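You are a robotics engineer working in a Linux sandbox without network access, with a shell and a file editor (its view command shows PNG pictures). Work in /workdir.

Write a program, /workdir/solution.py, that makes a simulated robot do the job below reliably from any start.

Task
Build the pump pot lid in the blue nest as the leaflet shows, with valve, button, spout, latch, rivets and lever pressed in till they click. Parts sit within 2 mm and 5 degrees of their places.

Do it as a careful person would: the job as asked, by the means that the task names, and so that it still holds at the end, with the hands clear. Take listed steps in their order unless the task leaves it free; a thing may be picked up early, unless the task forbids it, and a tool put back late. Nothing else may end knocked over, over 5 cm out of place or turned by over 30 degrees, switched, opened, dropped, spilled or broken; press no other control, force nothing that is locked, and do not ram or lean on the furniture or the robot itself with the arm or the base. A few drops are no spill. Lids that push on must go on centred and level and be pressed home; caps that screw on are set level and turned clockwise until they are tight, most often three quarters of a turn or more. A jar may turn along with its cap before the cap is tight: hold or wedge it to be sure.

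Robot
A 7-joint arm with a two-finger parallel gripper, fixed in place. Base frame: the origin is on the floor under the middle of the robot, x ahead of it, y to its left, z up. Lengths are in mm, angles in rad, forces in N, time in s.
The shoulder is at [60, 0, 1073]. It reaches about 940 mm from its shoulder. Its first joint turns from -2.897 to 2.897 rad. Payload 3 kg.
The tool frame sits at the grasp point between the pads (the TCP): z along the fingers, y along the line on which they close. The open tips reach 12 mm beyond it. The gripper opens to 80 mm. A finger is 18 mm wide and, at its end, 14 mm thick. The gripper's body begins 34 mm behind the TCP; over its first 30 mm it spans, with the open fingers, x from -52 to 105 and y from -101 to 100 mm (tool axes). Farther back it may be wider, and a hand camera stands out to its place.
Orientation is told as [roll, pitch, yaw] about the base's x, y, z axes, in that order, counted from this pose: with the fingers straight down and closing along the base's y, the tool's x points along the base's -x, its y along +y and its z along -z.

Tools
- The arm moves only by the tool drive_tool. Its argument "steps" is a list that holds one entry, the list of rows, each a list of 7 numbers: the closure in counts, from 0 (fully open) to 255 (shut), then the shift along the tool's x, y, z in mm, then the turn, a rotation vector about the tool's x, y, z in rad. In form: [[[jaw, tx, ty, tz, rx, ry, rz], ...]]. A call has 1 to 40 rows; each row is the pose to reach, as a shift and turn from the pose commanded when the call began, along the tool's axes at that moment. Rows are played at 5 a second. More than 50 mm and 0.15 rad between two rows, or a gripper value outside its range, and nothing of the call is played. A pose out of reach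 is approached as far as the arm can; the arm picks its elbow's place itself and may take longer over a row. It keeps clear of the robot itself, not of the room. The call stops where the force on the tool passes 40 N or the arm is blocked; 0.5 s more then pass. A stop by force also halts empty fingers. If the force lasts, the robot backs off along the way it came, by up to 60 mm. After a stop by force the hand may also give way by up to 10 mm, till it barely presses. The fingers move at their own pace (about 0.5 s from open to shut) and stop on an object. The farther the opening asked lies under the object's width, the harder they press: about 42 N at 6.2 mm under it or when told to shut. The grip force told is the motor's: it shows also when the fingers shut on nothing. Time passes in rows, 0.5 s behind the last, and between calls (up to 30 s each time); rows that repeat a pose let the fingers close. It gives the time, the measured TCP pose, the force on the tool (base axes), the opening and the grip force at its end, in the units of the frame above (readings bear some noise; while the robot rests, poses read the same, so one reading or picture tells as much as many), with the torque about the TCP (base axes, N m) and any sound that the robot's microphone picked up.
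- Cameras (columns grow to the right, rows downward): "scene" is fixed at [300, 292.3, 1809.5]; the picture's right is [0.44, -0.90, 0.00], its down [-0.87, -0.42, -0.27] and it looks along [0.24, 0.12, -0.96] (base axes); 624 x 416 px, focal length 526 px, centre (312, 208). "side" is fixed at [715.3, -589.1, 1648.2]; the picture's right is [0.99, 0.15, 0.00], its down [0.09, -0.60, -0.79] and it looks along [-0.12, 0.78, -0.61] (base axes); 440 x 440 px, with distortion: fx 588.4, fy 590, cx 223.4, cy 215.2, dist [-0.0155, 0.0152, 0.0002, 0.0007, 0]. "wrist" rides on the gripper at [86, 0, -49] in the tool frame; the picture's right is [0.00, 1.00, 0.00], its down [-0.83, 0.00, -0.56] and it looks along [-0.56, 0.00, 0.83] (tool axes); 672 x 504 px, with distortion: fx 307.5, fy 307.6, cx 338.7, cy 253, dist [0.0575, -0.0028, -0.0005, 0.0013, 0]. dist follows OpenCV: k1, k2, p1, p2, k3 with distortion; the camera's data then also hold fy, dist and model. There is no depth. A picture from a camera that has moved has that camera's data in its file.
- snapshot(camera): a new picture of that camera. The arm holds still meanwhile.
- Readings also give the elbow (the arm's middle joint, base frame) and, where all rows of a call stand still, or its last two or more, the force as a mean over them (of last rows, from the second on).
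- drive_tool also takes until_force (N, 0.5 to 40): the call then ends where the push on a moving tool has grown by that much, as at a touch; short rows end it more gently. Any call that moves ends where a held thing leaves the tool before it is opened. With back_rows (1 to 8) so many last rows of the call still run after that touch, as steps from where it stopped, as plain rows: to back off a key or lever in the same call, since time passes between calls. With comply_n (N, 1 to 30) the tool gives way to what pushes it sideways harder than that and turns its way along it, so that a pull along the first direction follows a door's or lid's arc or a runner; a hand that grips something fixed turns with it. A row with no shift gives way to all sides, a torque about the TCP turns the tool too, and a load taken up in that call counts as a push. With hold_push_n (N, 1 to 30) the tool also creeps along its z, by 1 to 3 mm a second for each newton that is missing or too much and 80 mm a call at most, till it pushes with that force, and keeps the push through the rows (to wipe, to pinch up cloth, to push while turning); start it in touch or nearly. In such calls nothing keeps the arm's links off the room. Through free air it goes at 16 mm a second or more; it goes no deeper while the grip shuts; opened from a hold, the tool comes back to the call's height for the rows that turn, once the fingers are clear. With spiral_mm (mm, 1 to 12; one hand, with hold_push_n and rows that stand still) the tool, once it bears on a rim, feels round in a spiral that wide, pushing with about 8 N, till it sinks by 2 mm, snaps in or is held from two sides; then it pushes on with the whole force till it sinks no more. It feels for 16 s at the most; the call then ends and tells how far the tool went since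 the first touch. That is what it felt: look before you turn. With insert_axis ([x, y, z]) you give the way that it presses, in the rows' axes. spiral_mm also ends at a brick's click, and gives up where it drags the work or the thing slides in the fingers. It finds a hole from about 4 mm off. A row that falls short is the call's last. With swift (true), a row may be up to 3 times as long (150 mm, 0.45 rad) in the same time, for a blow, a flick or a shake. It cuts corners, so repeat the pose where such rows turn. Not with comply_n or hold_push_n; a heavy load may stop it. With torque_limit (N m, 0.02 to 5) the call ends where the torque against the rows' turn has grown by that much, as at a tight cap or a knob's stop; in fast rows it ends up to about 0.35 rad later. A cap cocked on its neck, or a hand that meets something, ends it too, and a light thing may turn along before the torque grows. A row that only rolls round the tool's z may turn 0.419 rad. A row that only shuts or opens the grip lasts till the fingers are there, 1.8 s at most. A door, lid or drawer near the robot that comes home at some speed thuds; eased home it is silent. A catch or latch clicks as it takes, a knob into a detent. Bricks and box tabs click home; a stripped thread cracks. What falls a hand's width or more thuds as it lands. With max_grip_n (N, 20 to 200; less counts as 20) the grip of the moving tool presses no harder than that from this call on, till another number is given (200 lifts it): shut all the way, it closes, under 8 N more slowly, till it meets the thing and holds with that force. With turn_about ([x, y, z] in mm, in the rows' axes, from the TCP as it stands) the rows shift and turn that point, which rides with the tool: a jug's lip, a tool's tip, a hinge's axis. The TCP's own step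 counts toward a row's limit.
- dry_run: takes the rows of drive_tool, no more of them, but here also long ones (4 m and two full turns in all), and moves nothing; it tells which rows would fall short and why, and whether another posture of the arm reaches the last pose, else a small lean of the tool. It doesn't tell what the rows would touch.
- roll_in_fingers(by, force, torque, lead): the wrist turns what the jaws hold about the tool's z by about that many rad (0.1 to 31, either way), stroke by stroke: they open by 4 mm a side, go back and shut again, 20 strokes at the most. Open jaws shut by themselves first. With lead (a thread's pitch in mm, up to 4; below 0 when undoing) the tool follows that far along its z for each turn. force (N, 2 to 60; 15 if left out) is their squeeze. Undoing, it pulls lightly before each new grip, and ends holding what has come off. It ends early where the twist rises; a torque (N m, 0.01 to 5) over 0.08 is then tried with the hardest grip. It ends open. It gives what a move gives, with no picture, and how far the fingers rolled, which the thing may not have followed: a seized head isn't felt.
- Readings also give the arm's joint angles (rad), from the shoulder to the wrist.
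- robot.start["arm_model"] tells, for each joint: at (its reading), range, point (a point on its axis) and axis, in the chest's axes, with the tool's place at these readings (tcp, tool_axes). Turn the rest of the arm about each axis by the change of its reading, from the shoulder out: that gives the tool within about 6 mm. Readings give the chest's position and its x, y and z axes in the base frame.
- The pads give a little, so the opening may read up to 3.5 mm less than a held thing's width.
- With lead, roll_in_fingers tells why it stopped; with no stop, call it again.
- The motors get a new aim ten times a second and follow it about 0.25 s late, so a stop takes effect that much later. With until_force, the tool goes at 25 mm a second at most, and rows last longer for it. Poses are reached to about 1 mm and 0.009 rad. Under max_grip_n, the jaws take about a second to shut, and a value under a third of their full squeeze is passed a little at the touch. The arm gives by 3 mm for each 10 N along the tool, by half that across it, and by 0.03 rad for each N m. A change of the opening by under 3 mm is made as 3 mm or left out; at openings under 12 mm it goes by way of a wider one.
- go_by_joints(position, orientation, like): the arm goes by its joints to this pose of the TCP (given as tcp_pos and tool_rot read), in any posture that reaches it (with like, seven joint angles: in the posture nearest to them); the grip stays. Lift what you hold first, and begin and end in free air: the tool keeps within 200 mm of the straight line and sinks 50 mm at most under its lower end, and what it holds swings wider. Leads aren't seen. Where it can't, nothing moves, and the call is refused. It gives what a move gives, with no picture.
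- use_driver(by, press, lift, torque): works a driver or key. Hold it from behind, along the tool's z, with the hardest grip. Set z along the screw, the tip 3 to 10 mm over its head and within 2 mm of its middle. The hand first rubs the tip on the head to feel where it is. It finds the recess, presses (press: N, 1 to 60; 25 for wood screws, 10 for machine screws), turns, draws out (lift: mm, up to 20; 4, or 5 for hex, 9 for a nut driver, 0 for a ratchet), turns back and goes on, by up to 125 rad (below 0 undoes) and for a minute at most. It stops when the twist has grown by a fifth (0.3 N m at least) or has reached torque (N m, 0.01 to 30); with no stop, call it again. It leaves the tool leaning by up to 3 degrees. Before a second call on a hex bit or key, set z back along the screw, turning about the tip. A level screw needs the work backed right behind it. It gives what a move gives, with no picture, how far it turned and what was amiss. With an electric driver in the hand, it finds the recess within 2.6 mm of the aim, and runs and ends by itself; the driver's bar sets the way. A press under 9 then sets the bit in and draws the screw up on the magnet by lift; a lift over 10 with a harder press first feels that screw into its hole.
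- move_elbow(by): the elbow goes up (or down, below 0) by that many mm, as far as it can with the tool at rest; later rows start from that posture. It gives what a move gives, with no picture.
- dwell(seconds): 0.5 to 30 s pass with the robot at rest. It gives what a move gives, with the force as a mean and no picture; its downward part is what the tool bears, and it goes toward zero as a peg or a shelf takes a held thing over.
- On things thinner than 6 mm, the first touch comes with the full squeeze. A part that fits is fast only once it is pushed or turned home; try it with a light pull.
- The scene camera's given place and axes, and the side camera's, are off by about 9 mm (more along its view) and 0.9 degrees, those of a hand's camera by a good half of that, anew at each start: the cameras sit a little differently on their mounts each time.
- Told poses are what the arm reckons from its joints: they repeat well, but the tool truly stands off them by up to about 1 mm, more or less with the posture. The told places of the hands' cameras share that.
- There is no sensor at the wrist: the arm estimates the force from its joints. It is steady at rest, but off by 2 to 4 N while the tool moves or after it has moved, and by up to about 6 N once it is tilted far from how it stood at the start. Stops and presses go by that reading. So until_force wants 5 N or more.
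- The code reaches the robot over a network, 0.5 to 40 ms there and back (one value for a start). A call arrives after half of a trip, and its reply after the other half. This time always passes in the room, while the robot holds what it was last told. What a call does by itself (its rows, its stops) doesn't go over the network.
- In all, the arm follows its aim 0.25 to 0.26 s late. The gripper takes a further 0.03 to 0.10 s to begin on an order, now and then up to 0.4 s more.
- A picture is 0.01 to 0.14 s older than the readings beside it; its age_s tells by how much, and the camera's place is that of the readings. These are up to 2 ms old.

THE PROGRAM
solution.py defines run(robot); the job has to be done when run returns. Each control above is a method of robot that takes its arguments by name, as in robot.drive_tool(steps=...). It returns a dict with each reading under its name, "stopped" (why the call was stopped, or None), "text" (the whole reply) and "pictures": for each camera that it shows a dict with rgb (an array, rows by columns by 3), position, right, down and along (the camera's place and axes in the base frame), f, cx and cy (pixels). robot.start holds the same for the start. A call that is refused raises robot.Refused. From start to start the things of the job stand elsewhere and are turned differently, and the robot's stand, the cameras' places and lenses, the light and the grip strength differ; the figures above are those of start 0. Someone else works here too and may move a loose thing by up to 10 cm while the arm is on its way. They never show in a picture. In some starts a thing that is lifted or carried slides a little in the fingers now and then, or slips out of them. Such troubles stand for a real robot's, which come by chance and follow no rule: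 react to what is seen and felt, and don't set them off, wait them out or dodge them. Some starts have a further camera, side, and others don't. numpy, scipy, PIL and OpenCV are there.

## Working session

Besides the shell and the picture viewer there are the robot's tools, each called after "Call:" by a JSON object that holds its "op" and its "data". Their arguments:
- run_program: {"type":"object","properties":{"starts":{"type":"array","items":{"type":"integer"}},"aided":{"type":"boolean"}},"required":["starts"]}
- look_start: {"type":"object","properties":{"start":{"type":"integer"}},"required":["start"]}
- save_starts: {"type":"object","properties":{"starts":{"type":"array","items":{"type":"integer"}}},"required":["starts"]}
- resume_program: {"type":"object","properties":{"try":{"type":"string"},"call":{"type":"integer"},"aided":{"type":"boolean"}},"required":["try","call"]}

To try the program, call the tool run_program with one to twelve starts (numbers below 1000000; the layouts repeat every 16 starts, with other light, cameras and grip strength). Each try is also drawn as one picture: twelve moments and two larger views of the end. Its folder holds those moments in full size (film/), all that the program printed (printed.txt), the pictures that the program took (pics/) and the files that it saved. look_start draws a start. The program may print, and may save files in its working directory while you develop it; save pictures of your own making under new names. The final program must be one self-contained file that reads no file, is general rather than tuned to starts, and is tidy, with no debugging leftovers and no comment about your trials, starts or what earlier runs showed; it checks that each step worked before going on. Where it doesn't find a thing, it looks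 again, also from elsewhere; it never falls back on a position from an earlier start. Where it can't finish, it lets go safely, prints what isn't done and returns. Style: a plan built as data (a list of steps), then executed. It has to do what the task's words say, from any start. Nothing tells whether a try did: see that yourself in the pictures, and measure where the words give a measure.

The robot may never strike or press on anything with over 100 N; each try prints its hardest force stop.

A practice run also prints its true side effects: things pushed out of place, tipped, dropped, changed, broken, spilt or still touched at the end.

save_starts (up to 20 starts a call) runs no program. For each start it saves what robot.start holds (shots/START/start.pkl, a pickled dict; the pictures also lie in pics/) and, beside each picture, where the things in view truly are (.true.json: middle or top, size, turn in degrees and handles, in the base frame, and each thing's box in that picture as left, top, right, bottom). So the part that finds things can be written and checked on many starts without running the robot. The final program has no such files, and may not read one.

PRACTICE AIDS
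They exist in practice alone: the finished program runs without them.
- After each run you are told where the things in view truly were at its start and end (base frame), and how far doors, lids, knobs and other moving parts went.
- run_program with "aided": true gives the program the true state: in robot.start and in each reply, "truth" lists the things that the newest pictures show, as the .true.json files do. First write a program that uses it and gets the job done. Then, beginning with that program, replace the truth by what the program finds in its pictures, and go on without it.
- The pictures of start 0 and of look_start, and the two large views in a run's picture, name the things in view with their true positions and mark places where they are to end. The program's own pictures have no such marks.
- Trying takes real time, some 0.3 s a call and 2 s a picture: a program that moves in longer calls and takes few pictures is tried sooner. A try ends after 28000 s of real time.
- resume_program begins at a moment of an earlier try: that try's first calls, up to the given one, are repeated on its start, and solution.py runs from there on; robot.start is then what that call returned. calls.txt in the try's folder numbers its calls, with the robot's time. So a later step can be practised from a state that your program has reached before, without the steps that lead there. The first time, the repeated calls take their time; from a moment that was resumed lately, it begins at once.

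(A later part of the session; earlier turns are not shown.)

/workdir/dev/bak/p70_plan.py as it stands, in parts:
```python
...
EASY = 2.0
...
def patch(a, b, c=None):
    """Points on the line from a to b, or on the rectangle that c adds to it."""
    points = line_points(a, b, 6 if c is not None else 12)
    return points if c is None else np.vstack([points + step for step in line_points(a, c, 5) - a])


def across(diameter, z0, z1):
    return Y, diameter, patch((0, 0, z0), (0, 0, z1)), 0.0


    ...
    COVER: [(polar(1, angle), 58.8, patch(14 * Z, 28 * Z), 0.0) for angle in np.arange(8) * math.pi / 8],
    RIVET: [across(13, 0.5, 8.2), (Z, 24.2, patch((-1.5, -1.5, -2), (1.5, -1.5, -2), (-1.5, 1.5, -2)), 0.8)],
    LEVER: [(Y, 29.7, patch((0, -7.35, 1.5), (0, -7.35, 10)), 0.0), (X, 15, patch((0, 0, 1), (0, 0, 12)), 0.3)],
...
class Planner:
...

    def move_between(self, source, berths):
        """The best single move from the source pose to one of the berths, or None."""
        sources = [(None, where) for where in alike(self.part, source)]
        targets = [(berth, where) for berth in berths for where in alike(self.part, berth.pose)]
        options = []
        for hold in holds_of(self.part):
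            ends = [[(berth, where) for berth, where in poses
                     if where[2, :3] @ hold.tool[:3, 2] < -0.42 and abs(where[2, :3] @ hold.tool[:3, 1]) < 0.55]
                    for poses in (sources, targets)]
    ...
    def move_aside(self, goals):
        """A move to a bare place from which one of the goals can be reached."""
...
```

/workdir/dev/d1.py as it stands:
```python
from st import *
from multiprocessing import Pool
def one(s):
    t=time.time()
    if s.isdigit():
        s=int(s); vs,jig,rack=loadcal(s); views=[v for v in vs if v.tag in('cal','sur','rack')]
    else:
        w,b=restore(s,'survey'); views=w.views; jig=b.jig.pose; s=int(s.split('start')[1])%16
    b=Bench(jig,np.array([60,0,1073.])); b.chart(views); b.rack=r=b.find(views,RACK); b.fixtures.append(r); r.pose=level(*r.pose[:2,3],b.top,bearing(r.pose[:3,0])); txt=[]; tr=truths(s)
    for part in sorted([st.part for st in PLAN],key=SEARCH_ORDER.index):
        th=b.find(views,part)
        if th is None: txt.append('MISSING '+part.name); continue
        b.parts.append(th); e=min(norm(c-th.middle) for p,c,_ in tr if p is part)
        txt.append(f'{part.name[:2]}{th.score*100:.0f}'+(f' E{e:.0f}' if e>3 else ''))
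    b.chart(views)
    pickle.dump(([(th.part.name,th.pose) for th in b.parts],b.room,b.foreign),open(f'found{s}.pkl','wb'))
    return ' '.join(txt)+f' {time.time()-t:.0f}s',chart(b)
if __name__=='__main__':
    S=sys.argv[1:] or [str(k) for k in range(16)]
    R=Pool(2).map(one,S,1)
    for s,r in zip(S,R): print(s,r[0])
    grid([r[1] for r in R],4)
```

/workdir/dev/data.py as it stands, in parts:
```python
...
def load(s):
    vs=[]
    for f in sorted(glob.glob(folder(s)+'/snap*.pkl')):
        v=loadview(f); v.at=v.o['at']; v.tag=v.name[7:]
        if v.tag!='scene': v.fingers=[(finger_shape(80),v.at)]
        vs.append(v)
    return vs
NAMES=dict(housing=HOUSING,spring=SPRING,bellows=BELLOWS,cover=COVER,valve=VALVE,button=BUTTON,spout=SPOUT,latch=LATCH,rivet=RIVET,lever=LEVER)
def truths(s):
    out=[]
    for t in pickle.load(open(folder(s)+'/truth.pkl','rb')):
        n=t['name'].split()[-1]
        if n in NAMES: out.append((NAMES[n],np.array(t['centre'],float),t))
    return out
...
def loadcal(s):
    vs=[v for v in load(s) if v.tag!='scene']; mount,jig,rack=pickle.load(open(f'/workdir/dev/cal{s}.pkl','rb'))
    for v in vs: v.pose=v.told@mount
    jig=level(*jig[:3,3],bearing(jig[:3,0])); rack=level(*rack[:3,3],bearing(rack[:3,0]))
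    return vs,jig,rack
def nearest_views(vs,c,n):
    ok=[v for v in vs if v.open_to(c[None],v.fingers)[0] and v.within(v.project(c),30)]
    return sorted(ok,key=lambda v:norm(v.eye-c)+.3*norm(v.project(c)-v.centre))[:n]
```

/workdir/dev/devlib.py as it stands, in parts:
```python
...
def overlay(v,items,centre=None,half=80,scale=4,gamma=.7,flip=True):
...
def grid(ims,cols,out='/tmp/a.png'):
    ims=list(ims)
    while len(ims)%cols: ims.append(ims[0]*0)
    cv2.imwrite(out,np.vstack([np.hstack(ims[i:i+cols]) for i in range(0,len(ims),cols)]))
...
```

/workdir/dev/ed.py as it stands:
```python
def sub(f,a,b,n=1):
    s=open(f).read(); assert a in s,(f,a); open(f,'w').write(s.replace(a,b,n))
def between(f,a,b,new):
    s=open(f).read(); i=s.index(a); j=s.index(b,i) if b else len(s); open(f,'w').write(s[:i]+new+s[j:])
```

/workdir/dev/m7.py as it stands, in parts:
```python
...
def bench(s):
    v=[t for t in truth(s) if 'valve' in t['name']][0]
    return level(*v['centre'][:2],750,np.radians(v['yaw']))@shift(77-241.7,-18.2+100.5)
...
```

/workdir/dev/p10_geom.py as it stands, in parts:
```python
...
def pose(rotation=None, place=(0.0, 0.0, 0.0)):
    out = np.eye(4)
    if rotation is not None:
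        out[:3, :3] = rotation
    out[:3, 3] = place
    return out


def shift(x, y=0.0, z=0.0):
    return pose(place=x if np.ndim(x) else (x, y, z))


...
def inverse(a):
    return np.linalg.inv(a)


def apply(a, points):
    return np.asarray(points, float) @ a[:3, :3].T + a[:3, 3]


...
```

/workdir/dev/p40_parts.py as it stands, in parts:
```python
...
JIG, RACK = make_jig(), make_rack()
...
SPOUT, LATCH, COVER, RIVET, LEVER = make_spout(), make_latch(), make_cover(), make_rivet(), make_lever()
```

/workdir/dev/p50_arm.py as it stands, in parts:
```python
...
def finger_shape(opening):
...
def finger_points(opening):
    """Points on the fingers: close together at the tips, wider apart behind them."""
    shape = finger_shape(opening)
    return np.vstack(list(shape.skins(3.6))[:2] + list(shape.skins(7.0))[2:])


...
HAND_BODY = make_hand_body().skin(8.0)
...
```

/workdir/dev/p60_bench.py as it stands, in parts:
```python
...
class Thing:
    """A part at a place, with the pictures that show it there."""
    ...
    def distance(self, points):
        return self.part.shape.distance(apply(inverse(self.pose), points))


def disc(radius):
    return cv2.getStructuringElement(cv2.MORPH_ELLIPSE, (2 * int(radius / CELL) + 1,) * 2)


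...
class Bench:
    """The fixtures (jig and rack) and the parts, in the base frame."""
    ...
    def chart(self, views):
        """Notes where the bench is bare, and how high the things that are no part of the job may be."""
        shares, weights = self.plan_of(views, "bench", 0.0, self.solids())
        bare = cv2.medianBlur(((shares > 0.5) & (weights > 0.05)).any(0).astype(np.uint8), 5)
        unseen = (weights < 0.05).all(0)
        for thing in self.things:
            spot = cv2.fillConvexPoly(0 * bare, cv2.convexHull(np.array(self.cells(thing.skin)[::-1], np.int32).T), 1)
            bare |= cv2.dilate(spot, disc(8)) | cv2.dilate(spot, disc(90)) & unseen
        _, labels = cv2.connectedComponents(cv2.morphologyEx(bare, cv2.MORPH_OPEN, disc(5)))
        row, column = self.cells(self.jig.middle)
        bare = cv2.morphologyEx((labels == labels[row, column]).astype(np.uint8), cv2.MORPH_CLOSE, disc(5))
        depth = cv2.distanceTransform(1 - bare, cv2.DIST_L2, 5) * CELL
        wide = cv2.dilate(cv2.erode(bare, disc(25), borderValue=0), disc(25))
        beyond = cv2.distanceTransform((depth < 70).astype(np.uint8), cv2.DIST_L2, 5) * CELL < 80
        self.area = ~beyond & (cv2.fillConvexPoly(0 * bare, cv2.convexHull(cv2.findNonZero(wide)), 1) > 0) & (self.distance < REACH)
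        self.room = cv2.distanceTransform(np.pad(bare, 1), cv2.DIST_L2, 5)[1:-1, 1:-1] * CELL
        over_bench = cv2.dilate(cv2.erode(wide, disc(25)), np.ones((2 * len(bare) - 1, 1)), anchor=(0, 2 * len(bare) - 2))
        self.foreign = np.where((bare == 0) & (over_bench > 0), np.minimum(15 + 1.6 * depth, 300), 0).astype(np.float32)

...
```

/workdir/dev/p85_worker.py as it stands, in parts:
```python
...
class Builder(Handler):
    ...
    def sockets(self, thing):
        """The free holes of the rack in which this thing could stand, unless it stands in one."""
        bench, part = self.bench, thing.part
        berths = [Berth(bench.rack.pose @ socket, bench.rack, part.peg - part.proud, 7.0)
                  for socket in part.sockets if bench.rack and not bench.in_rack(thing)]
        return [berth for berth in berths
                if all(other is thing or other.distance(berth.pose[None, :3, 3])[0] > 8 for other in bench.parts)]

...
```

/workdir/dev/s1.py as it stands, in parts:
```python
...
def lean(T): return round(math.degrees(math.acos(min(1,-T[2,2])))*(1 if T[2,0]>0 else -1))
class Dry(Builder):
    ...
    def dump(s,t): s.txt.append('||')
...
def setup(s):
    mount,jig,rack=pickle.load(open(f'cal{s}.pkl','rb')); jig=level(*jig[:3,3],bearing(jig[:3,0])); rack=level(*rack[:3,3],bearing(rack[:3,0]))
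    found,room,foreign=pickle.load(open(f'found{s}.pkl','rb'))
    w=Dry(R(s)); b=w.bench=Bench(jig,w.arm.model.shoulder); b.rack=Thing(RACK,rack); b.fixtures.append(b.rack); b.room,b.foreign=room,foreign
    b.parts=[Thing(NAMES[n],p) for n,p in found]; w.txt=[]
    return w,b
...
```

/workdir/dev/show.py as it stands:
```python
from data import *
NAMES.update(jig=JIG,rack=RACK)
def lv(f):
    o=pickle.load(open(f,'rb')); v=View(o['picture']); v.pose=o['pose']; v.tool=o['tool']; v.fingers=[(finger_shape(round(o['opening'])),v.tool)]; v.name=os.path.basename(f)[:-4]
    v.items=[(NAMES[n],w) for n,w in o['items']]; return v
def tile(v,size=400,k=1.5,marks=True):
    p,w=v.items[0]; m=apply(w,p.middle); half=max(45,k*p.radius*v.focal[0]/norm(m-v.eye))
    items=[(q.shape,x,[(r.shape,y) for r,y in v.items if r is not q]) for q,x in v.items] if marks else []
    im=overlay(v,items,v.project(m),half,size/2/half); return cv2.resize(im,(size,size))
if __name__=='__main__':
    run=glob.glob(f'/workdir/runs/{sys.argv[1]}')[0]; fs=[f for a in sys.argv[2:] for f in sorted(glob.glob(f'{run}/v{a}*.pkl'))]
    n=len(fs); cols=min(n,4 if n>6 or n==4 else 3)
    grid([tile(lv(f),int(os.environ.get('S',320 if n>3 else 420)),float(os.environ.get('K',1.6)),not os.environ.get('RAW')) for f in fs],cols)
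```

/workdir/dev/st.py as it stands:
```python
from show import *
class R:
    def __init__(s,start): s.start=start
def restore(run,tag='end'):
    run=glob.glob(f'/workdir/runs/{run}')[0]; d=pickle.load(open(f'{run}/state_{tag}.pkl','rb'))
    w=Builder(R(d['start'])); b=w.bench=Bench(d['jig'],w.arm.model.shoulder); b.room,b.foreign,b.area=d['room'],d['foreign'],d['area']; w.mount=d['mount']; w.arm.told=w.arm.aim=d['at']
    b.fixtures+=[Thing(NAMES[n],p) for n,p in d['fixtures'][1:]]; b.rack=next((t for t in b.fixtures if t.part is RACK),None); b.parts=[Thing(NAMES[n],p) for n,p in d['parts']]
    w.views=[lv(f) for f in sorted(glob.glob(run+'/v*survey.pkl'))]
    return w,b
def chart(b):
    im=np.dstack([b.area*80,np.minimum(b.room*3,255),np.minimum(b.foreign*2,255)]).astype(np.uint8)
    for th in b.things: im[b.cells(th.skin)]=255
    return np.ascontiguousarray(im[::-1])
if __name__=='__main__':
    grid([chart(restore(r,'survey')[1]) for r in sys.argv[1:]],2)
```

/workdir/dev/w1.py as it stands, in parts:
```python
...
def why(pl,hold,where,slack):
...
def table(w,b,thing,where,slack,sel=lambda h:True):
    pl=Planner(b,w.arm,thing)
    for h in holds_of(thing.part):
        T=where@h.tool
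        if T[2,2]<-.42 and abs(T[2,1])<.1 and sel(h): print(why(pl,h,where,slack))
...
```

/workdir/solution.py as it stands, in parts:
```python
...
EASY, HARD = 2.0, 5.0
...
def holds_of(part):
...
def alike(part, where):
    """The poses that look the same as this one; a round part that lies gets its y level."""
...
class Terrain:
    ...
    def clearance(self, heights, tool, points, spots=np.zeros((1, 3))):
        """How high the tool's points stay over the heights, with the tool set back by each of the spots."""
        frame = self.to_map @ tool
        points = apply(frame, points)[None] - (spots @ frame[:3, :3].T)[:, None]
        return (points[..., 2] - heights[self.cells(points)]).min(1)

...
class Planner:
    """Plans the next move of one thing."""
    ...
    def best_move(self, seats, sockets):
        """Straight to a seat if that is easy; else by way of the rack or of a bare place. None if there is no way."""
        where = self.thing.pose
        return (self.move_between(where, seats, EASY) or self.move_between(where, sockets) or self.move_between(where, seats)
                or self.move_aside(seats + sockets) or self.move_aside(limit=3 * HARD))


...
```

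View /tmp/a.png

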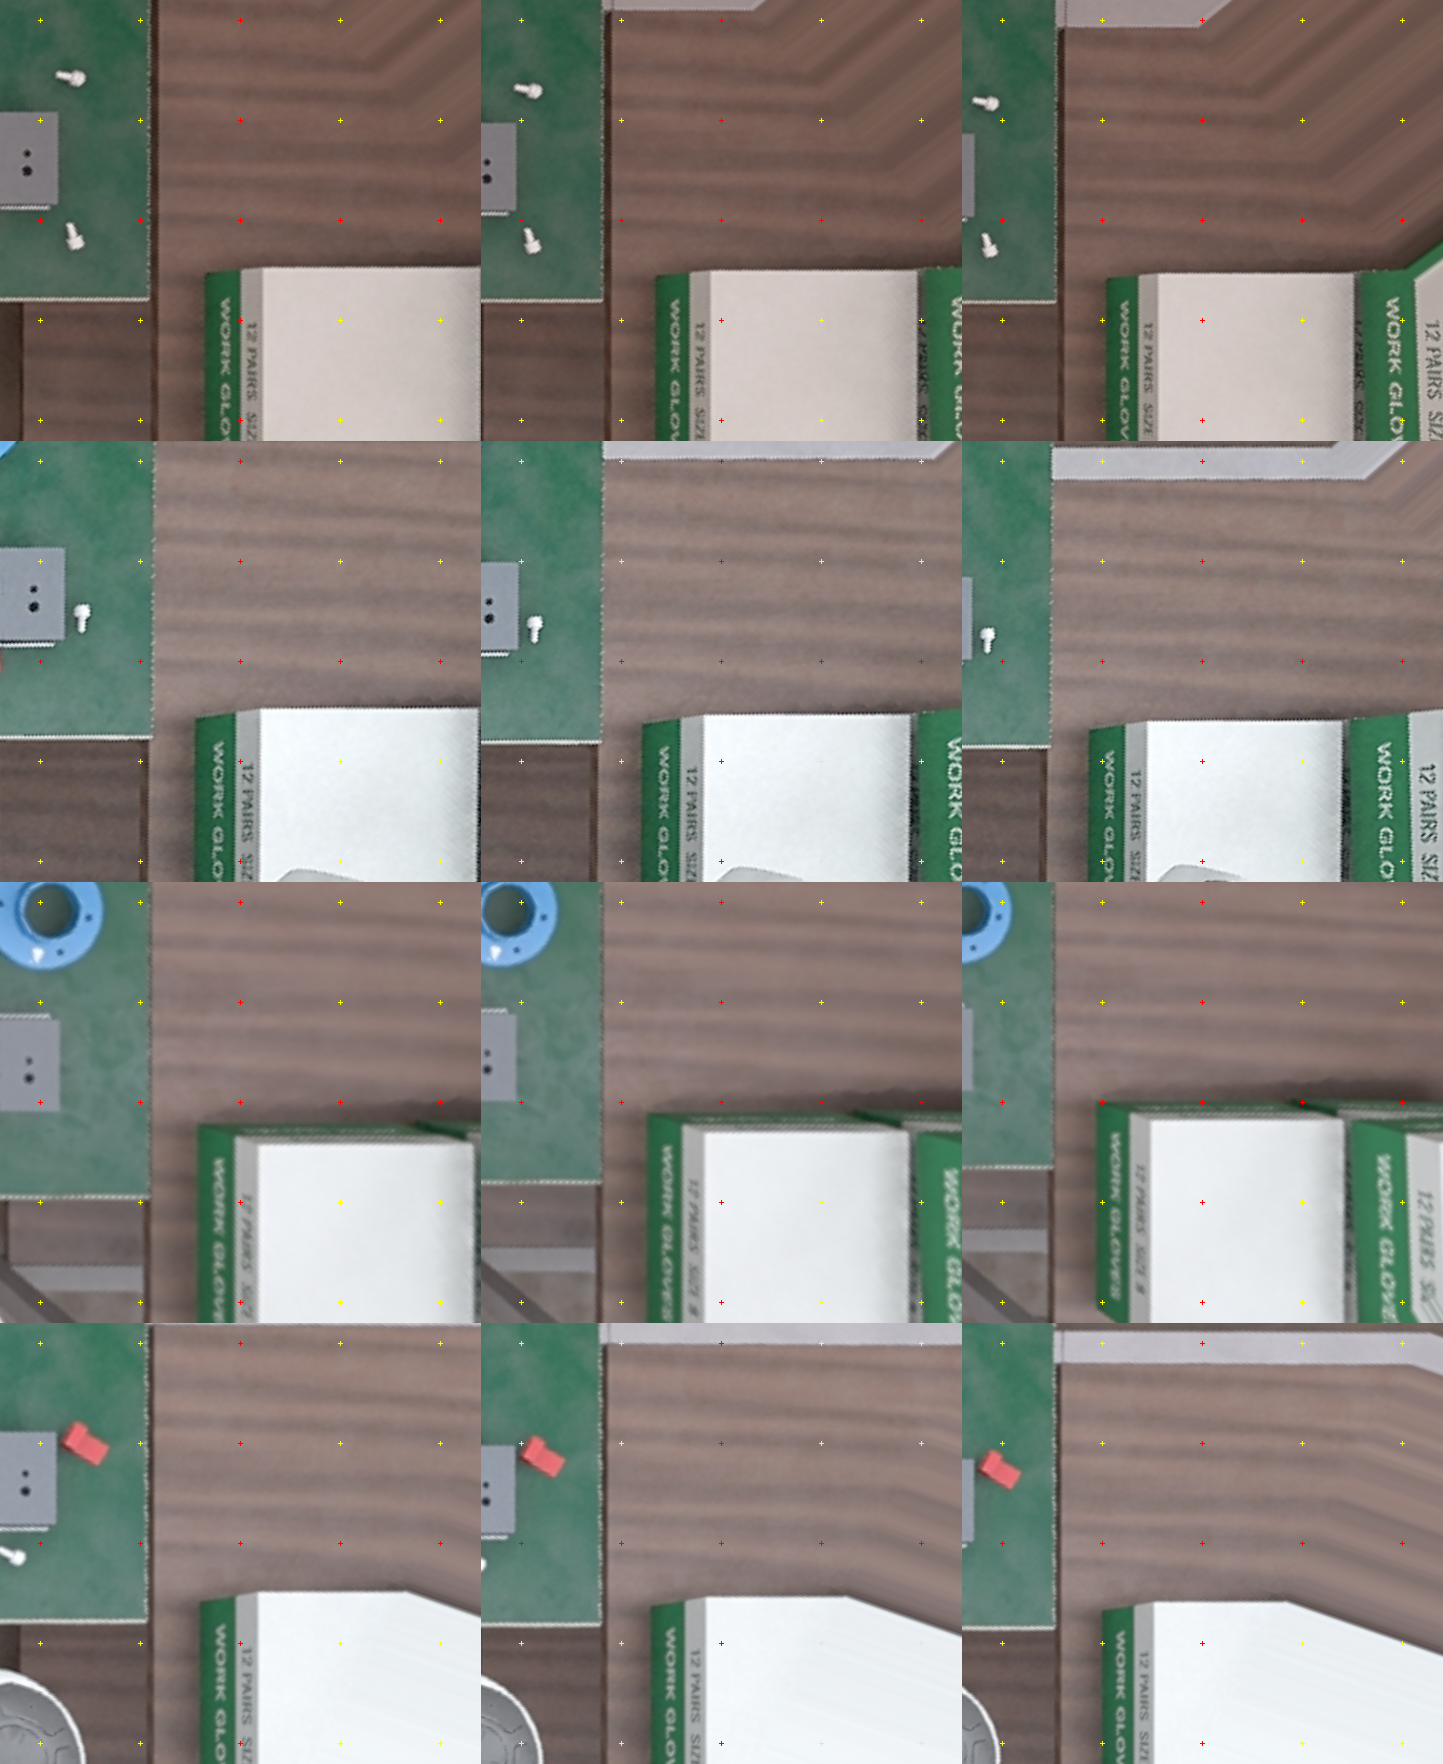

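```bash
cd /workdir/dev; export OMP_NUM_THREADS=1; cat > e.py <<'E'
from ed import *
sub('p60_bench.py','''        over_bench = cv2.dilate(cv2.erode(wide, disc(25)), np.ones((2 * len(bare) - 1, 1)), anchor=(0, 2 * len(bare) - 2))
        self.foreign = np.where((bare == 0) & (over_bench > 0), np''','''        over_bench = np.maximum.accumulate(cv2.dilate((self.room > 50).astype(np.uint8), disc(35)))
        self.foreign = np.where((bare == 0) & (over_bench > 0), np''')
E
python3 e.py; (time python3 d1.py) 2>&1 | cut -c1-120
cat > w2.py <<'E'
from w1 import *
w,b=setup(4)
t=[t for t in b.parts if t.part is RIVET][2]; print(apply(inverse(b.jig.pose),t.middle),(inverse(b.jig.pose)@t.pose)[:3,2])
table(w,b,t,alike(RIVET,t.pose)[0],0)
E
python3 w2.py | awk '!/lean/ || /lean -?(0|10|20|30|40) /'
```

```text
0 co83 ho75 be81 bu78 la80 le82 va70 sp65 sp74 ri88 ri87 ri86 36s
1 co66 ho62 be74 bu72 la72 le78 va71 sp85 sp71 ri80 ri79 ri75 25s
2 co86 ho78 be80 bu81 la80 le86 va72 sp60 sp80 ri88 ri80 ri87 43s
3 co88 ho74 be84 bu75 la85 le77 va70 sp71 sp78 ri86 ri86 ri87 20s
4 co85 ho76 be87 bu65 la77 le80 va77 sp69 sp77 ri87 ri82 ri73 44s
5 co73 ho64 be68 bu72 la82 le79 va74 sp76 sp79 ri86 ri86 ri82 31s
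6 co88 ho72 be74 bu65 la82 le80 va69 sp78 sp74 ri85 ri84 ri77 37s
7 co85 ho82 be81 bu79 la85 le79 va76 sp68 sp81 ri89 ri77 ri71 40s
8 co69 ho60 be70 bu54 la65 le77 va70 sp65 sp71 ri80 ri79 ri64 66s
9 co88 ho81 be82 bu82 la82 le80 va76 sp75 sp74 ri85 ri87 ri87 19s
10 co80 ho66 be81 bu80 la83 le82 va77 sp77 sp79 ri87 ri83 ri78 21s
11 co86 ho69 be86 bu72 la73 le79 va71 sp80 sp76 ri84 ri85 ri85 16s
12 co58 ho78 be86 bu70 la78 le81 va79 sp67 sp75 ri85 ri84 ri83 27s
13 co71 ho69 be85 bu66 la77 le82 va76 sp66 sp52 E7 ri83 ri79 ri84 62s
14 co81 ho75 be77 bu65 la73 le80 va77 sp66 sp78 ri86 ri86 ri64 53s
15 co87 ho80 be88 bu72 la85 le82 va71 sp73 sp78 ri85 ri82 ri78 19s

real	4m43.401s
user	9m3.176s
sys	0m10.987s
[-46.76714292 -46.01872766  14.24179955] [ 0.1041701   0.9945593  -0.00062445]
lean 40 w13 cost inf hc 0.0 tips -22.6 hand -13 margin 0.28 wrist 127
lean -40 w13 cost inf hc 0.0 tips -22.6 hand -13 margin -0.68 wrist 127
lean 30 w13 cost inf hc 0.0 tips -19.8 hand -7 margin 0.65 wrist 112
lean -30 w13 cost inf hc 0.0 tips -19.8 hand -7 margin -0.15 wrist 112
lean 20 w13 cost inf hc 0.0 tips -20.1 hand -5 margin 0.62 wrist 102
lean -20 w13 cost inf hc 0.0 tips -20.1 hand -5 margin 0.62 wrist 102
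lean 10 w13 cost inf hc 0.0 tips -19.6 hand 1 margin 0.76 wrist 131
lean -10 w13 cost inf hc 0.0 tips -19.6 hand 1 margin 0.76 wrist 131
lean 0 w13 cost inf hc 0.0 tips -20.1 hand 5 margin 0.75 wrist 124
lean 0 w13 cost inf hc 0.0 tips -20.1 hand 5 margin 0.95 wrist 124
lean -10 w13 cost inf hc 0.0 tips -21.5 hand 8 margin 0.69 wrist 138
lean 10 w13 cost inf hc 0.0 tips -21.5 hand 8 margin 1.07 wrist 138
lean -20 w13 cost inf hc 0.0 tips -22.6 hand 5 margin 0.66 wrist 145
lean 20 w13 cost inf hc 0.0 tips -22.6 hand 15 margin 0.99 wrist 145
lean -30 w13 cost inf hc 0.0 tips -23.4 hand -7 margin 0.65 wrist 148
lean 30 w13 cost inf hc 0.0 tips -23.4 hand 4 margin 0.89 wrist 148
lean -40 w13 cost inf hc 0.0 tips -23.7 hand -28 margin 0.65 wrist 139
lean 40 w13 cost inf hc 0.0 tips -23.7 hand -9 margin 0.77 wrist 139
lean 0 w24.2 cost inf hc 0.8 tips -20.1 hand 5 margin 0.93 wrist 124
lean 0 w24.2 cost inf hc 0.8 tips -20.1 hand 5 margin 0.26 wrist 124
lean -10 w24.2 cost inf hc 0.8 tips -21.5 hand 1 margin 0.93 wrist 128
lean 10 w24.2 cost inf hc 0.8 tips -21.5 hand 1 margin 0.66 wrist 128
lean -20 w24.2 cost inf hc 0.8 tips -22.6 hand -5 margin 0.95 wrist 121
lean 20 w24.2 cost inf hc 0.8 tips -22.6 hand -6 margin 0.95 wrist 121
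lean -30 w24.2 cost inf hc 0.8 tips -23.4 hand -11 margin 0.98 wrist 115
lean 30 w24.2 cost inf hc 0.8 tips -23.4 hand -18 margin 0.98 wrist 115
lean -40 w24.2 cost inf hc 0.8 tips -23.8 hand -23 margin 1.01 wrist 107
lean 40 w24.2 cost inf hc 0.8 tips -23.8 hand -30 margin 1.01 wrist 107
lean 40 w24.2 cost inf hc 0.8 tips -21.4 hand -1 margin 0.99 wrist 95
lean -40 w24.2 cost inf hc 0.8 tips -21.4 hand -51 margin -0.46 wrist 95
lean 30 w24.2 cost inf hc 0.8 tips -21.6 hand 19 margin 1.04 wrist 107
lean -30 w24.2 cost inf hc 0.8 tips -21.6 hand -33 margin -0.38 wrist 107
lean 20 w24.2 cost inf hc 0.8 tips -20.1 hand 27 margin 1.04 wrist 114
lean -20 w24.2 cost inf hc 0.8 tips -20.1 hand -14 margin -0.25 wrist 114
lean 10 w24.2 cost inf hc 0.8 tips -20.3 hand 25 margin 0.98 wrist 118
lean -10 w24.2 cost inf hc 0.8 tips -20.3 hand 5 margin -0.05 wrist 118
```

```bash
cd /workdir/dev; export OMP_NUM_THREADS=1; cat > w2.py <<'E'
from w1 import *
w,b=setup(4)
t=[t for t in b.parts if t.part is RIVET][2]; pl=Planner(b,w.arm,t); where=alike(RIVET,t.pose)[0]
for h in holds_of(RIVET):
    T=where@h.tool
    if lean(T) in (0,) and abs(T[2,1])<.1 and h.width==13:
        fingers = np.vstack([finger_points(h.opening), finger_points(h.width)])
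        tips = pl.terrain.clearance(pl.terrain.tight, T, fingers, h.spots)
        for k in np.argsort(-tips)[:6]: print(h.spots[k],round(tips[k],1),h.costs[k].round(1))
        break
vs,jig,rack=loadcal(4); vv=nearest_views(vs,t.middle,2)
grid([overlay(v,[(RIVET.shape,t.pose),(JIG.shape,jig)],half=60,scale=4) for v in vv],2)
print([ (x['name'],x['centre']) for p,c,x in truths(4) if p is RIVET], t.middle)
E
python3 w2.py
```

```text
[ 9.  0. 11.] -7.7 6.7
[ 9.  0. 10.] -8.7 5.9
[9. 0. 9.] -9.7 5.2
[9. 0. 8.] -10.7 5.2
[9. 0. 7.] -11.7 5.1
[ 7.5  0.  11. ] -12.1 6.3
[('white push rivet', [595.0, 539.0, 756.0]), ('white push rivet', [405.0, 456.0, 764.0]), ('white push rivet', [672.0, 190.0, 756.0])] [404.10463846 456.04644119 764.24411934]
```

```bash
cd /workdir/dev; export OMP_NUM_THREADS=1; cat > e.py <<'E'
from ed import *
sub('p70_plan.py','''    RIVET: [across(13, 0.5, 8.2), (Z,''','''    RIVET: [across(13, 0.5, 8.2), (Y, 6, patch((0, 0, -12), (0, 0, -5)), 1.2),
            (Z,''')
between('p70_plan.py','    def has_room','    def move_between','''    def has_room(self, hold, spot, where):
        """Whether the open fingers can come down on the part, and shut on it, without meeting it elsewhere."""
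        tool = hold.tool @ shift(-hold.spots[spot])
        points = apply(inverse(tool), self.part.skin)
        if points[:, 2].min() < -30 or finger_shape(hold.width).distance(points).min() < -0.8:
            return False
        passing = (points - np.array([0, 5, 10, 16, 24])[:, None, None] * (where @ tool)[2, :3]).reshape(-1, 3)
        passing = passing[np.abs(passing[:, 1]) > hold.opening / 2 - 1.2]
        return (finger_shape(hold.opening).distance(passing) > 1.0).all()

''')
between('p70_plan.py','        where = self.thing.pose\n        return (self.move_between(where, seats, EASY)',None,'''        thing, where = self.thing, self.thing.pose
        cramped = any(other.distance(thing.skin).min() < 40 for other in self.bench.things if other is not thing)
        return (self.move_between(where, seats, EASY) or self.move_between(where, sockets) or self.move_between(where, seats)
                or self.move_aside(seats + sockets) or (self.move_aside(limit=3 * HARD) if cramped else None))
''')
E
python3 e.py; (time python3 s1.py) > /tmp/s1.txt 2>&1; cat /tmp/s1.txt
```

```text
Still running in the background as job /tmp/bash_jobs.1000/d79ded40c119 (pid 4611).
```

```bash
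cat /tmp/s1.txt
```

```text
0 spoA0.2 spoR3.3(-30,60) latA1.3 latR2.5(45,-45) rivA0.1 rivR3.5(45,-45) rivA0.2 rivR3.5(45,-45) rivA1.2 rivR3.5(45,-45) || 67s
1 butA0.0 spoA1.1 latA1.6 latR4.1(50,-40) rivA1.3 rivR3.5(45,-45) rivA1.2 rivR3.5(45,-45) rivA1.0 rivR3.5(45,-45) || spoA4.2 spoR2.7(50,-40) 162s
2 spoA0.3 spoR3.8(-30,60) latA8.4 latA0.2 latR2.5(45,-45) rivR3.9(-25,65) rivA0.7 rivR4.2(-30,60) || rivA1.7 rivR3.5(45,-45) 64s
3 latA1.6 latR2.5(45,-45) rivA8.1 rivR3.5(-25,65) rivA1.6 rivR3.5(45,-45) rivA0.1 rivR3.5(45,-45) || covA0.0 FAIL there is no way to take the spout 132s
4 latA4.0 latR2.5(45,-45) rivA2.3 rivR3.5(45,-45) rivR3.5(-25,65) rivA1.5 rivR3.5(45,-45) || FAIL there is no way to take the spout 83s
5 spoA0.2 spoR2.7(-25,65) latA0.3 latR2.6(45,-45) rivA1.4 rivR3.6(45,-45) rivR3.5(-25,65) rivR3.5(45,-45) || 57s
6 spoA0.1 spoA4.2 spoR2.5(45,-45) latA0.7 latR2.8(45,-45) rivA0.3 rivR3.4(45,-45) rivR4.5(-25,65) rivA1.0 rivR3.5(45,-45) || 84s
7 spoA1.2 spoA4.3 spoR2.8(50,-40) latR2.6(-25,65) rivA1.3 rivR3.6(45,-45) rivA0.2 rivR3.6(45,-45) || rivA1.1 rivR3.5(45,-45) 106s
8 latA1.8 latR2.9(-25,65) rivA0.4 rivR3.5(-25,65) rivA1.0 rivR3.5(45,-45) rivA1.0 rivR3.5(45,-45) || FAIL there is no way to take the spout 118s
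9 spoA4.1 spoR4.1(45,-45) latR2.8(50,-40) rivA0.2 rivR3.5(45,-45) rivA0.1 rivR3.5(-25,65) rivR3.7(45,-45) || 55s
10 covA0.1 butA0.5 spoA0.2 spoR4.1(-30,60) latA1.2 latR4.0(40,-50) rivA1.3 rivR3.5(-25,65) rivA0.3 rivR3.9(-25,65) || FAIL there is no way to take the rivet 57s
11 spoA0.3 spoR3.6(-30,60) latA0.2 latR3.2(50,-40) rivR3.7(-25,65) rivA1.8 rivR3.5(45,-45) rivA0.2 rivR3.6(45,-45) || 50s
12 spoA0.2 spoR3.7(-30,60) latA0.6 latR3.1(40,-50) rivA0.5 rivR3.4(45,-45) rivA0.6 rivR3.9(-25,65) rivA2.8 rivR3.5(45,-45) || 61s
13 latA0.5 latR2.7(45,-45) rivA1.0 rivR3.5(45,-45) rivA1.0 rivR3.5(45,-45) rivA0.1 rivR3.5(45,-45) || covA0.1 FAIL there is no way to take the spout 59s
14 belA1.3 spoA1.1 spoR2.9(-30,60) latA0.3 latR3.0(50,-40) rivA3.8 rivR3.6(45,-45) rivA0.6 rivR3.6(45,-45) || cov:1.4(-30,-30) FAIL there is no way to take the rivet 63s
15 spoA1.4 spoR4.5(50,-40) latR4.7(-25,65) rivA2.5 rivR3.5(45,-45) rivA0.2 rivR3.5(45,-45) rivR3.8(50,-40) || 49s

real	10m41.414s
user	20m55.152s
sys	0m3.076s
```

```bash
cd /workdir/dev; export OMP_NUM_THREADS=1; cat > w2.py <<'E'
from w1 import *
for s in range(16):
    w,b=setup(s)
    t=next(t for t in b.parts if t.part is SPOUT); pl=Planner(b,w.arm,t)
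    print(s,'base in jig',apply(inverse(b.jig.pose),w.arm.model.shoulder).round(0),'rest',(t.pose[2,:3]).round(1))
    for h in holds_of(SPOUT):
        T=b.rack.pose@SPOUT.sockets[0]@h.tool
        if h.width>25 and lean(T) in(60,55,-40) and abs(T[2,1])<.1 and (inverse(b.rack.pose)@T)[0,2]<0: print('   ',why(pl,h,b.rack.pose@SPOUT.sockets[0],7))
E
python3 w2.py
```

```text
0 base in jig [ -18. -661.  323.] rest [ 1.  0. -0.]
    lean -40 w33 cost 7.8 hc 0.4 tips -2.8 hand -2 margin 0.76 wrist 154
    lean 55 w33 cost 0.5 hc 0.1 tips -6.5 hand 10 margin 0.48 wrist 118
    lean 60 w33 cost 0.9 hc 0.1 tips -6.3 hand 1 margin 0.35 wrist 101
1 base in jig [ 182. -712.  323.] rest [ 1. -0. -0.]
    lean -40 w33 cost 7.9 hc 0.5 tips -4.4 hand -2 margin 0.93 wrist 147
    lean 55 w33 cost 0.9 hc 0.1 tips -6.0 hand -3 margin 0.82 wrist 117
    lean 60 w33 cost inf hc 5.7 tips -2.6 hand -3 margin 0.77 wrist 103
2 base in jig [  32. -712.  324.] rest [ 1. -0.  0.]
    lean -40 w33 cost 2.0 hc 0.3 tips -3.8 hand -2 margin 0.70 wrist 148
    lean 55 w33 cost 0.6 hc 0.1 tips -6.5 hand 6 margin 0.42 wrist 111
    lean 60 w33 cost 1.3 hc 0.1 tips -6.3 hand -3 margin 0.28 wrist 93
3 base in jig [  31. -613.  323.] rest [ 1. -0.  0.]
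    lean -40 w33 cost 1.9 hc 0.3 tips -3.8 hand -2 margin 0.96 wrist 159
    lean 55 w33 cost 0.8 hc 0.1 tips -6.5 hand -1 margin 0.81 wrist 128
    lean 60 w33 cost inf hc 0.9 tips -2.3 hand -3 margin 0.76 wrist 94
4 base in jig [  32. -612.  323.] rest [ 1. -0. -0.]
    lean -40 w33 cost 2.0 hc 0.3 tips -3.8 hand -2 margin 0.96 wrist 159
    lean 55 w33 cost 0.9 hc 0.1 tips -6.5 hand -2 margin 0.81 wrist 127
    lean 60 w33 cost inf hc 0.1 tips -6.3 hand -17 margin 0.76 wrist 90
5 base in jig [  31. -662.  323.] rest [ 1.  0. -0.]
    lean -40 w33 cost 0.6 hc 0.1 tips -6.7 hand 9 margin 0.85 wrist 154
    lean 55 w33 cost 0.5 hc 0.1 tips -6.5 hand 20 margin 0.69 wrist 121
    lean 60 w33 cost 0.5 hc 0.1 tips -6.3 hand 14 margin 0.63 wrist 106
6 base in jig [  82. -613.  324.] rest [ 1. -0.  0.]
    lean -40 w33 cost 2.0 hc 0.3 tips -3.8 hand -2 margin 1.02 wrist 160
    lean 55 w33 cost 0.7 hc 0.1 tips -6.5 hand 1 margin 0.89 wrist 127
    lean 60 w33 cost 7.0 hc 0.9 tips -2.3 hand -3 margin 0.85 wrist 93
7 base in jig [ 133. -562.  323.] rest [ 1.  0. -0.]
    lean -40 w33 cost 7.6 hc 0.4 tips -2.8 hand -2 margin 0.93 wrist 164
    lean 55 w33 cost 1.1 hc 0.2 tips -3.5 hand -3 margin 1.05 wrist 120
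    lean 60 w33 cost inf hc 6.2 tips 1.8 hand -3 margin 1.01 wrist 87
8 base in jig [ 133. -612.  324.] rest [ 1.  0. -0.]
    lean -40 w33 cost 7.6 hc 0.5 tips -3.6 hand -3 margin 1.06 wrist 159
    lean 55 w33 cost 0.8 hc 0.1 tips -6.5 hand -1 margin 0.97 wrist 123
    lean 60 w33 cost 6.4 hc 0.5 tips -3.3 hand -3 margin 0.92 wrist 93
9 base in jig [ 133. -613.  322.] rest [ 1. -0.  0.]
    lean -40 w33 cost 7.2 hc 0.4 tips -2.8 hand -2 margin 1.06 wrist 159
    lean 55 w33 cost 1.2 hc 0.3 tips -2.4 hand -3 margin 0.97 wrist 123
    lean 60 w33 cost inf hc 0.1 tips -6.3 hand -22 margin 0.92 wrist 85
10 base in jig [  84. -713.  323.] rest [1. 0. 0.]
    lean -40 w33 cost 2.0 hc 0.3 tips -3.8 hand -2 margin 0.81 wrist 148
    lean 55 w33 cost 0.5 hc 0.1 tips -6.5 hand 3 margin 0.66 wrist 114
    lean 60 w33 cost 1.5 hc 0.2 tips -4.3 hand -0 margin 0.60 wrist 100
11 base in jig [ 133. -662.  323.] rest [ 1.  0. -0.]
    lean -40 w33 cost 7.6 hc 0.4 tips -2.8 hand -2 margin 0.99 wrist 154
    lean 55 w33 cost 0.5 hc 0.1 tips -6.5 hand 5 margin 0.87 wrist 125
    lean 60 w33 cost 1.2 hc 0.1 tips -5.3 hand -2 margin 0.82 wrist 98
12 base in jig [  33. -712.  323.] rest [ 1.  0. -0.]
    lean -40 w33 cost 1.9 hc 0.3 tips -3.8 hand -2 margin 0.71 wrist 148
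    lean 55 w33 cost 0.5 hc 0.1 tips -6.5 hand 7 margin 0.43 wrist 111
    lean 60 w33 cost 1.3 hc 0.1 tips -6.3 hand -2 margin 0.30 wrist 94
13 base in jig [  88. -645.  323.] rest [-0.7  0.4  0.6]
    lean -40 w33 cost 1.9 hc 0.3 tips -3.8 hand -2 margin 0.97 wrist 156
    lean 55 w33 cost 0.5 hc 0.1 tips -6.5 hand 3 margin 0.84 wrist 126
    lean 60 w33 cost 1.5 hc 0.2 tips -6.1 hand -2 margin 0.79 wrist 99
14 base in jig [ 132. -712.  323.] rest [ 1.  0. -0.]
    lean -40 w33 cost 6.8 hc 0.3 tips -5.3 hand -3 margin 0.87 wrist 148
    lean 55 w33 cost 0.5 hc 0.1 tips -6.5 hand 20 margin 0.75 wrist 116
    lean 60 w33 cost 0.5 hc 0.1 tips -6.3 hand 11 margin 0.70 wrist 102
15 base in jig [  81. -613.  324.] rest [1. 0. 0.]
    lean -40 w33 cost 1.8 hc 0.3 tips -3.8 hand -2 margin 1.02 wrist 160
    lean 55 w33 cost 0.8 hc 0.1 tips -6.5 hand -1 margin 0.90 wrist 128
    lean 60 w33 cost 7.9 hc 0.6 tips -2.8 hand -2 margin 0.85 wrist 94
```

```bash
cd /workdir/dev; export OMP_NUM_THREADS=1; cat > w2.py <<'E'
from w1 import *
import st
ims=[]
for s in range(16):
    w,b=setup(s); b.area=b.room>0; ims.append(st.chart(b))
grid(ims[:8],4)
for s in (1,3,4,7,8,9):
  w,b=setup(s)
  t=next(t for t in b.parts if t.part is SPOUT); pl=Planner(b,w.arm,t)
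  for h in holds_of(SPOUT):
    T=b.rack.pose@SPOUT.sockets[0]@h.tool
    if h.width>25 and lean(T) in(60,) and abs(T[2,1])<.1 and (inverse(b.rack.pose)@T)[0,2]<0:
        c=[pl.terrain.clearance(pl.terrain.wide,T,p[None])[0] for p in HAND_BODY]; k=np.argmin(c); print(s,lean(T),c[k],HAND_BODY[k],apply(inverse(b.jig.pose)@T,HAND_BODY[k]))
E
python3 w2.py
```

```text
1 60 -19.95954132080078 [ -54.89827359   28.81283667 -165.        ] [483.34395343 -76.03682104  70.64046042]
3 60 -18.069381713867188 [ -57.97100705   21.985503   -165.        ] [484.85041753 -82.45007681  68.53061574]
4 60 -19.53931427001953 [ -57.97100705   21.985503   -165.        ] [484.82814602 -82.73747125  68.30069083]
7 60 -22.21112823486328 [ -57.97100705   21.985503   -165.        ] [484.55143283 -82.38510093  68.38886698]
8 60 -17.43975067138672 [ -57.97100705   21.985503   -165.        ] [484.78624231 -82.61111333  68.36025259]
9 60 -23.114852905273438 [ -54.89827359   28.81283667 -165.        ] [482.98719714 -75.92849628  70.68514986]
```

View /tmp/a.png

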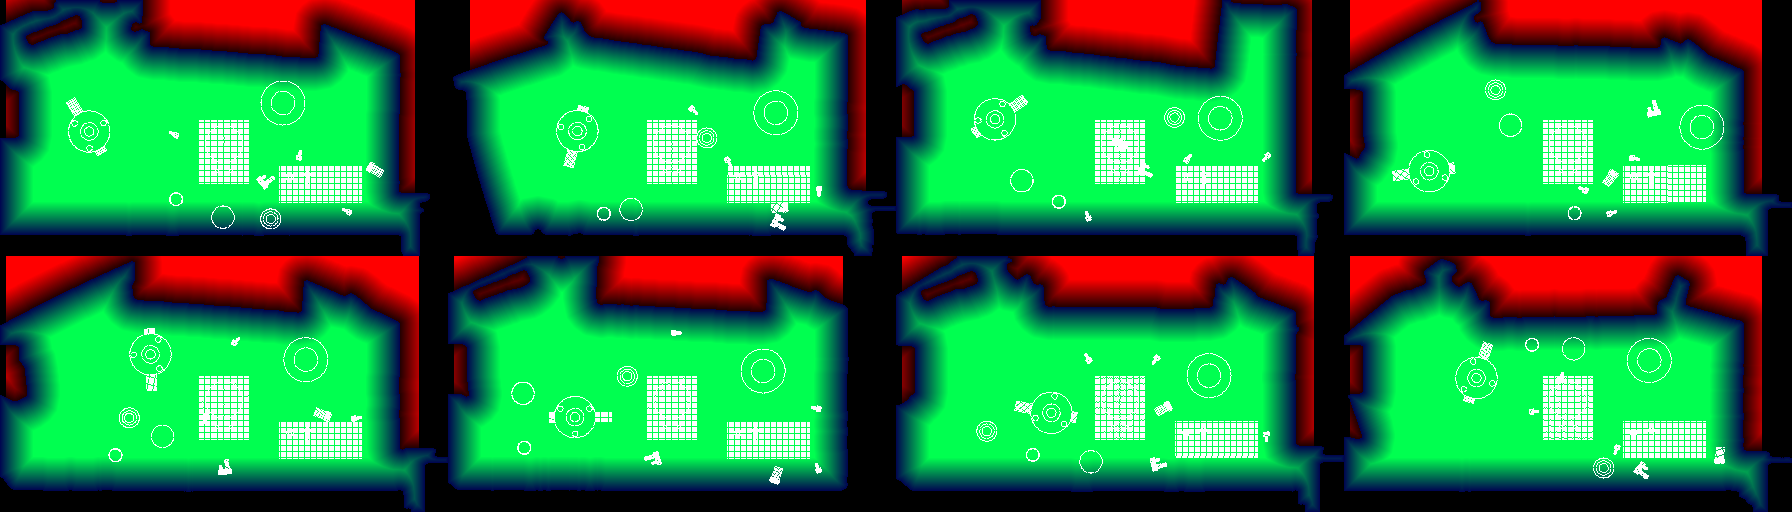

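```bash
cd /workdir/dev; export OMP_NUM_THREADS=1; grep -n "over_bench" p60_bench.py; cat > w2.py <<'E'
from w1 import *
w,b=setup(4); print(b.room.shape); print(b.room[100,380:420].round()); print(b.foreign[100,380:430].round()); print(b.room[:,400:].max(0).round())
E
python3 w2.py
```

```text
112:        over_bench = np.maximum.accumulate(cv2.dilate((self.room > 50).astype(np.uint8), disc(35)))
113:        self.foreign = np.where((bare == 0) & (over_bench > 0), np.minimum(15 + 1.6 * depth, 300), 0).astype(np.float32)
(256, 448)
[48. 45. 42. 40. 38. 35. 32. 30. 28. 25. 22. 20. 18. 15. 12. 10.  8.  5.  2.  0.  0.  0.  0.  0.  0.  0.  0.  0.  0.  0.  0.  0.  0.  0.  0.  0.  0.  0.  0.  0.]
[ 0.  0.  0.  0.  0.  0.  0.  0.  0.  0.  0.  0.  0.  0.  0.  0.  0.  0.  0. 19. 23. 26. 29. 33. 37. 41. 45. 49. 53. 57. 61. 65. 69. 73. 77. 81. 85. 89. 93.  0.  0.  0.  0.  0.  0.  0.  0.  0.  0.
  0.]
[51. 50. 51. 51. 52. 50. 48. 45. 42. 40. 38. 36. 34. 32. 30. 29. 28. 26. 25. 24. 23. 22. 22. 21. 20. 20. 20. 20. 18. 15. 13. 12. 10. 10. 10.  9.  8.  8.  8.  8.  8.  8.  8.  8.  8.  8.  5.  2.]
```

```bash
cd /workdir/dev; export OMP_NUM_THREADS=1; cat > e.py <<'E'
from ed import *
sub('p60_bench.py','(self.room > 50).astype(np.uint8), disc(35)','(self.room > 75).astype(np.uint8), disc(60)')
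E
python3 e.py; cat > d3.py <<'E'
# re-chart only
from st import *
for s in range(16):
    vs,jig,rack=loadcal(s); views=[v for v in vs if v.tag in('cal','sur','rack')]
    found,_,_=pickle.load(open(f'found{s}.pkl','rb'))
    b=Bench(jig,np.array([60,0,1073.])); b.rack=Thing(RACK,rack); b.fixtures.append(b.rack); b.parts=[Thing(NAMES[n],p) for n,p in found]; b.chart(views)
    pickle.dump((found,b.room,b.foreign),open(f'found{s}.pkl','wb')); print(s,b.foreign[100,400:].max(),end='; ')
E
python3 d3.py
cat > w2.py <<'E'
from w1 import *
for s in (2,7,10,14):
    w,b=setup(s)
    for t in b.parts:
        if t.part is RIVET: print(s,apply(inverse(b.jig.pose),t.middle).round(0),(inverse(b.jig.pose)@t.pose)[:3,2].round(2),apply(inverse(b.jig.pose),w.arm.model.shoulder).round(0))
E
python3 w2.py; python3 s1.py 10 14 7 2
```

```text
0 0.0; 1 0.0; 2 0.0; 3 0.0; 4 0.0; 5 0.0; 6 0.0; 7 0.0; 8 0.0; 9 0.0; 10 0.0; 11 0.0; 12 0.0; 13 0.0; 14 0.0; 15 0.0; 2 [365. -33.   6.] [0.7  0.71 0.  ] [  32. -712.  324.]
2 [ -81. -180.    7.] [ 0.3  -0.96  0.  ] [  32. -712.  324.]
2 [170. -36.   7.] [-0.63 -0.78  0.  ] [  32. -712.  324.]
7 [-85. -29.   6.] [-1.   -0.06  0.  ] [ 133. -562.  323.]
7 [ 121. -125.    7.] [ 0.35  0.94 -0.  ] [ 133. -562.  323.]
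7 [-17.  58.  15.] [-0.35 -0.94 -0.02] [ 133. -562.  323.]
10 [ 81. 165.   7.] [0.64 0.77 0.  ] [  84. -713.  323.]
10 [ 121. -200.    7.] [ 0.59  0.81 -0.  ] [  84. -713.  323.]
10 [-79.   8.   7.] [-0.71 -0.7   0.  ] [  84. -713.  323.]
14 [ 48. 147.   7.] [0.14 0.99 0.  ] [ 132. -712.  323.]
14 [263. -25.   6.] [ 0.5  -0.87 -0.  ] [ 132. -712.  323.]
14 [-41. -39.  14.] [-0.14  0.99 -0.  ] [ 132. -712.  323.]
10 covA0.1 butA0.5 spoA0.2 spoR2.7(-25,65) latA1.2 latR4.0(40,-50) rivA1.3 rivR3.5(-25,65) rivA0.3 rivR3.9(-25,65) || FAIL there is no way to take the rivet 63s
14 belA1.3 spoA1.1 spoR2.7(-25,65) latA0.3 latR3.0(50,-40) rivA3.8 rivR3.6(45,-45) rivA0.6 rivR3.6(45,-45) || cov:1.4(-30,-30) FAIL there is no way to take the rivet 79s
7 spoA1.3 spoR2.7(-25,65) latR2.6(-25,65) rivA1.3 rivR3.6(45,-45) rivA0.2 rivR3.6(45,-45) || rivA1.1 rivR3.5(45,-45) 82s
2 spoA0.3 spoR2.8(45,-45) latA8.4 latA0.2 latR2.5(45,-45) rivR3.9(-25,65) rivA0.1 rivR3.5(45,-45) || rivA1.7 rivR3.5(45,-45) 63s
```

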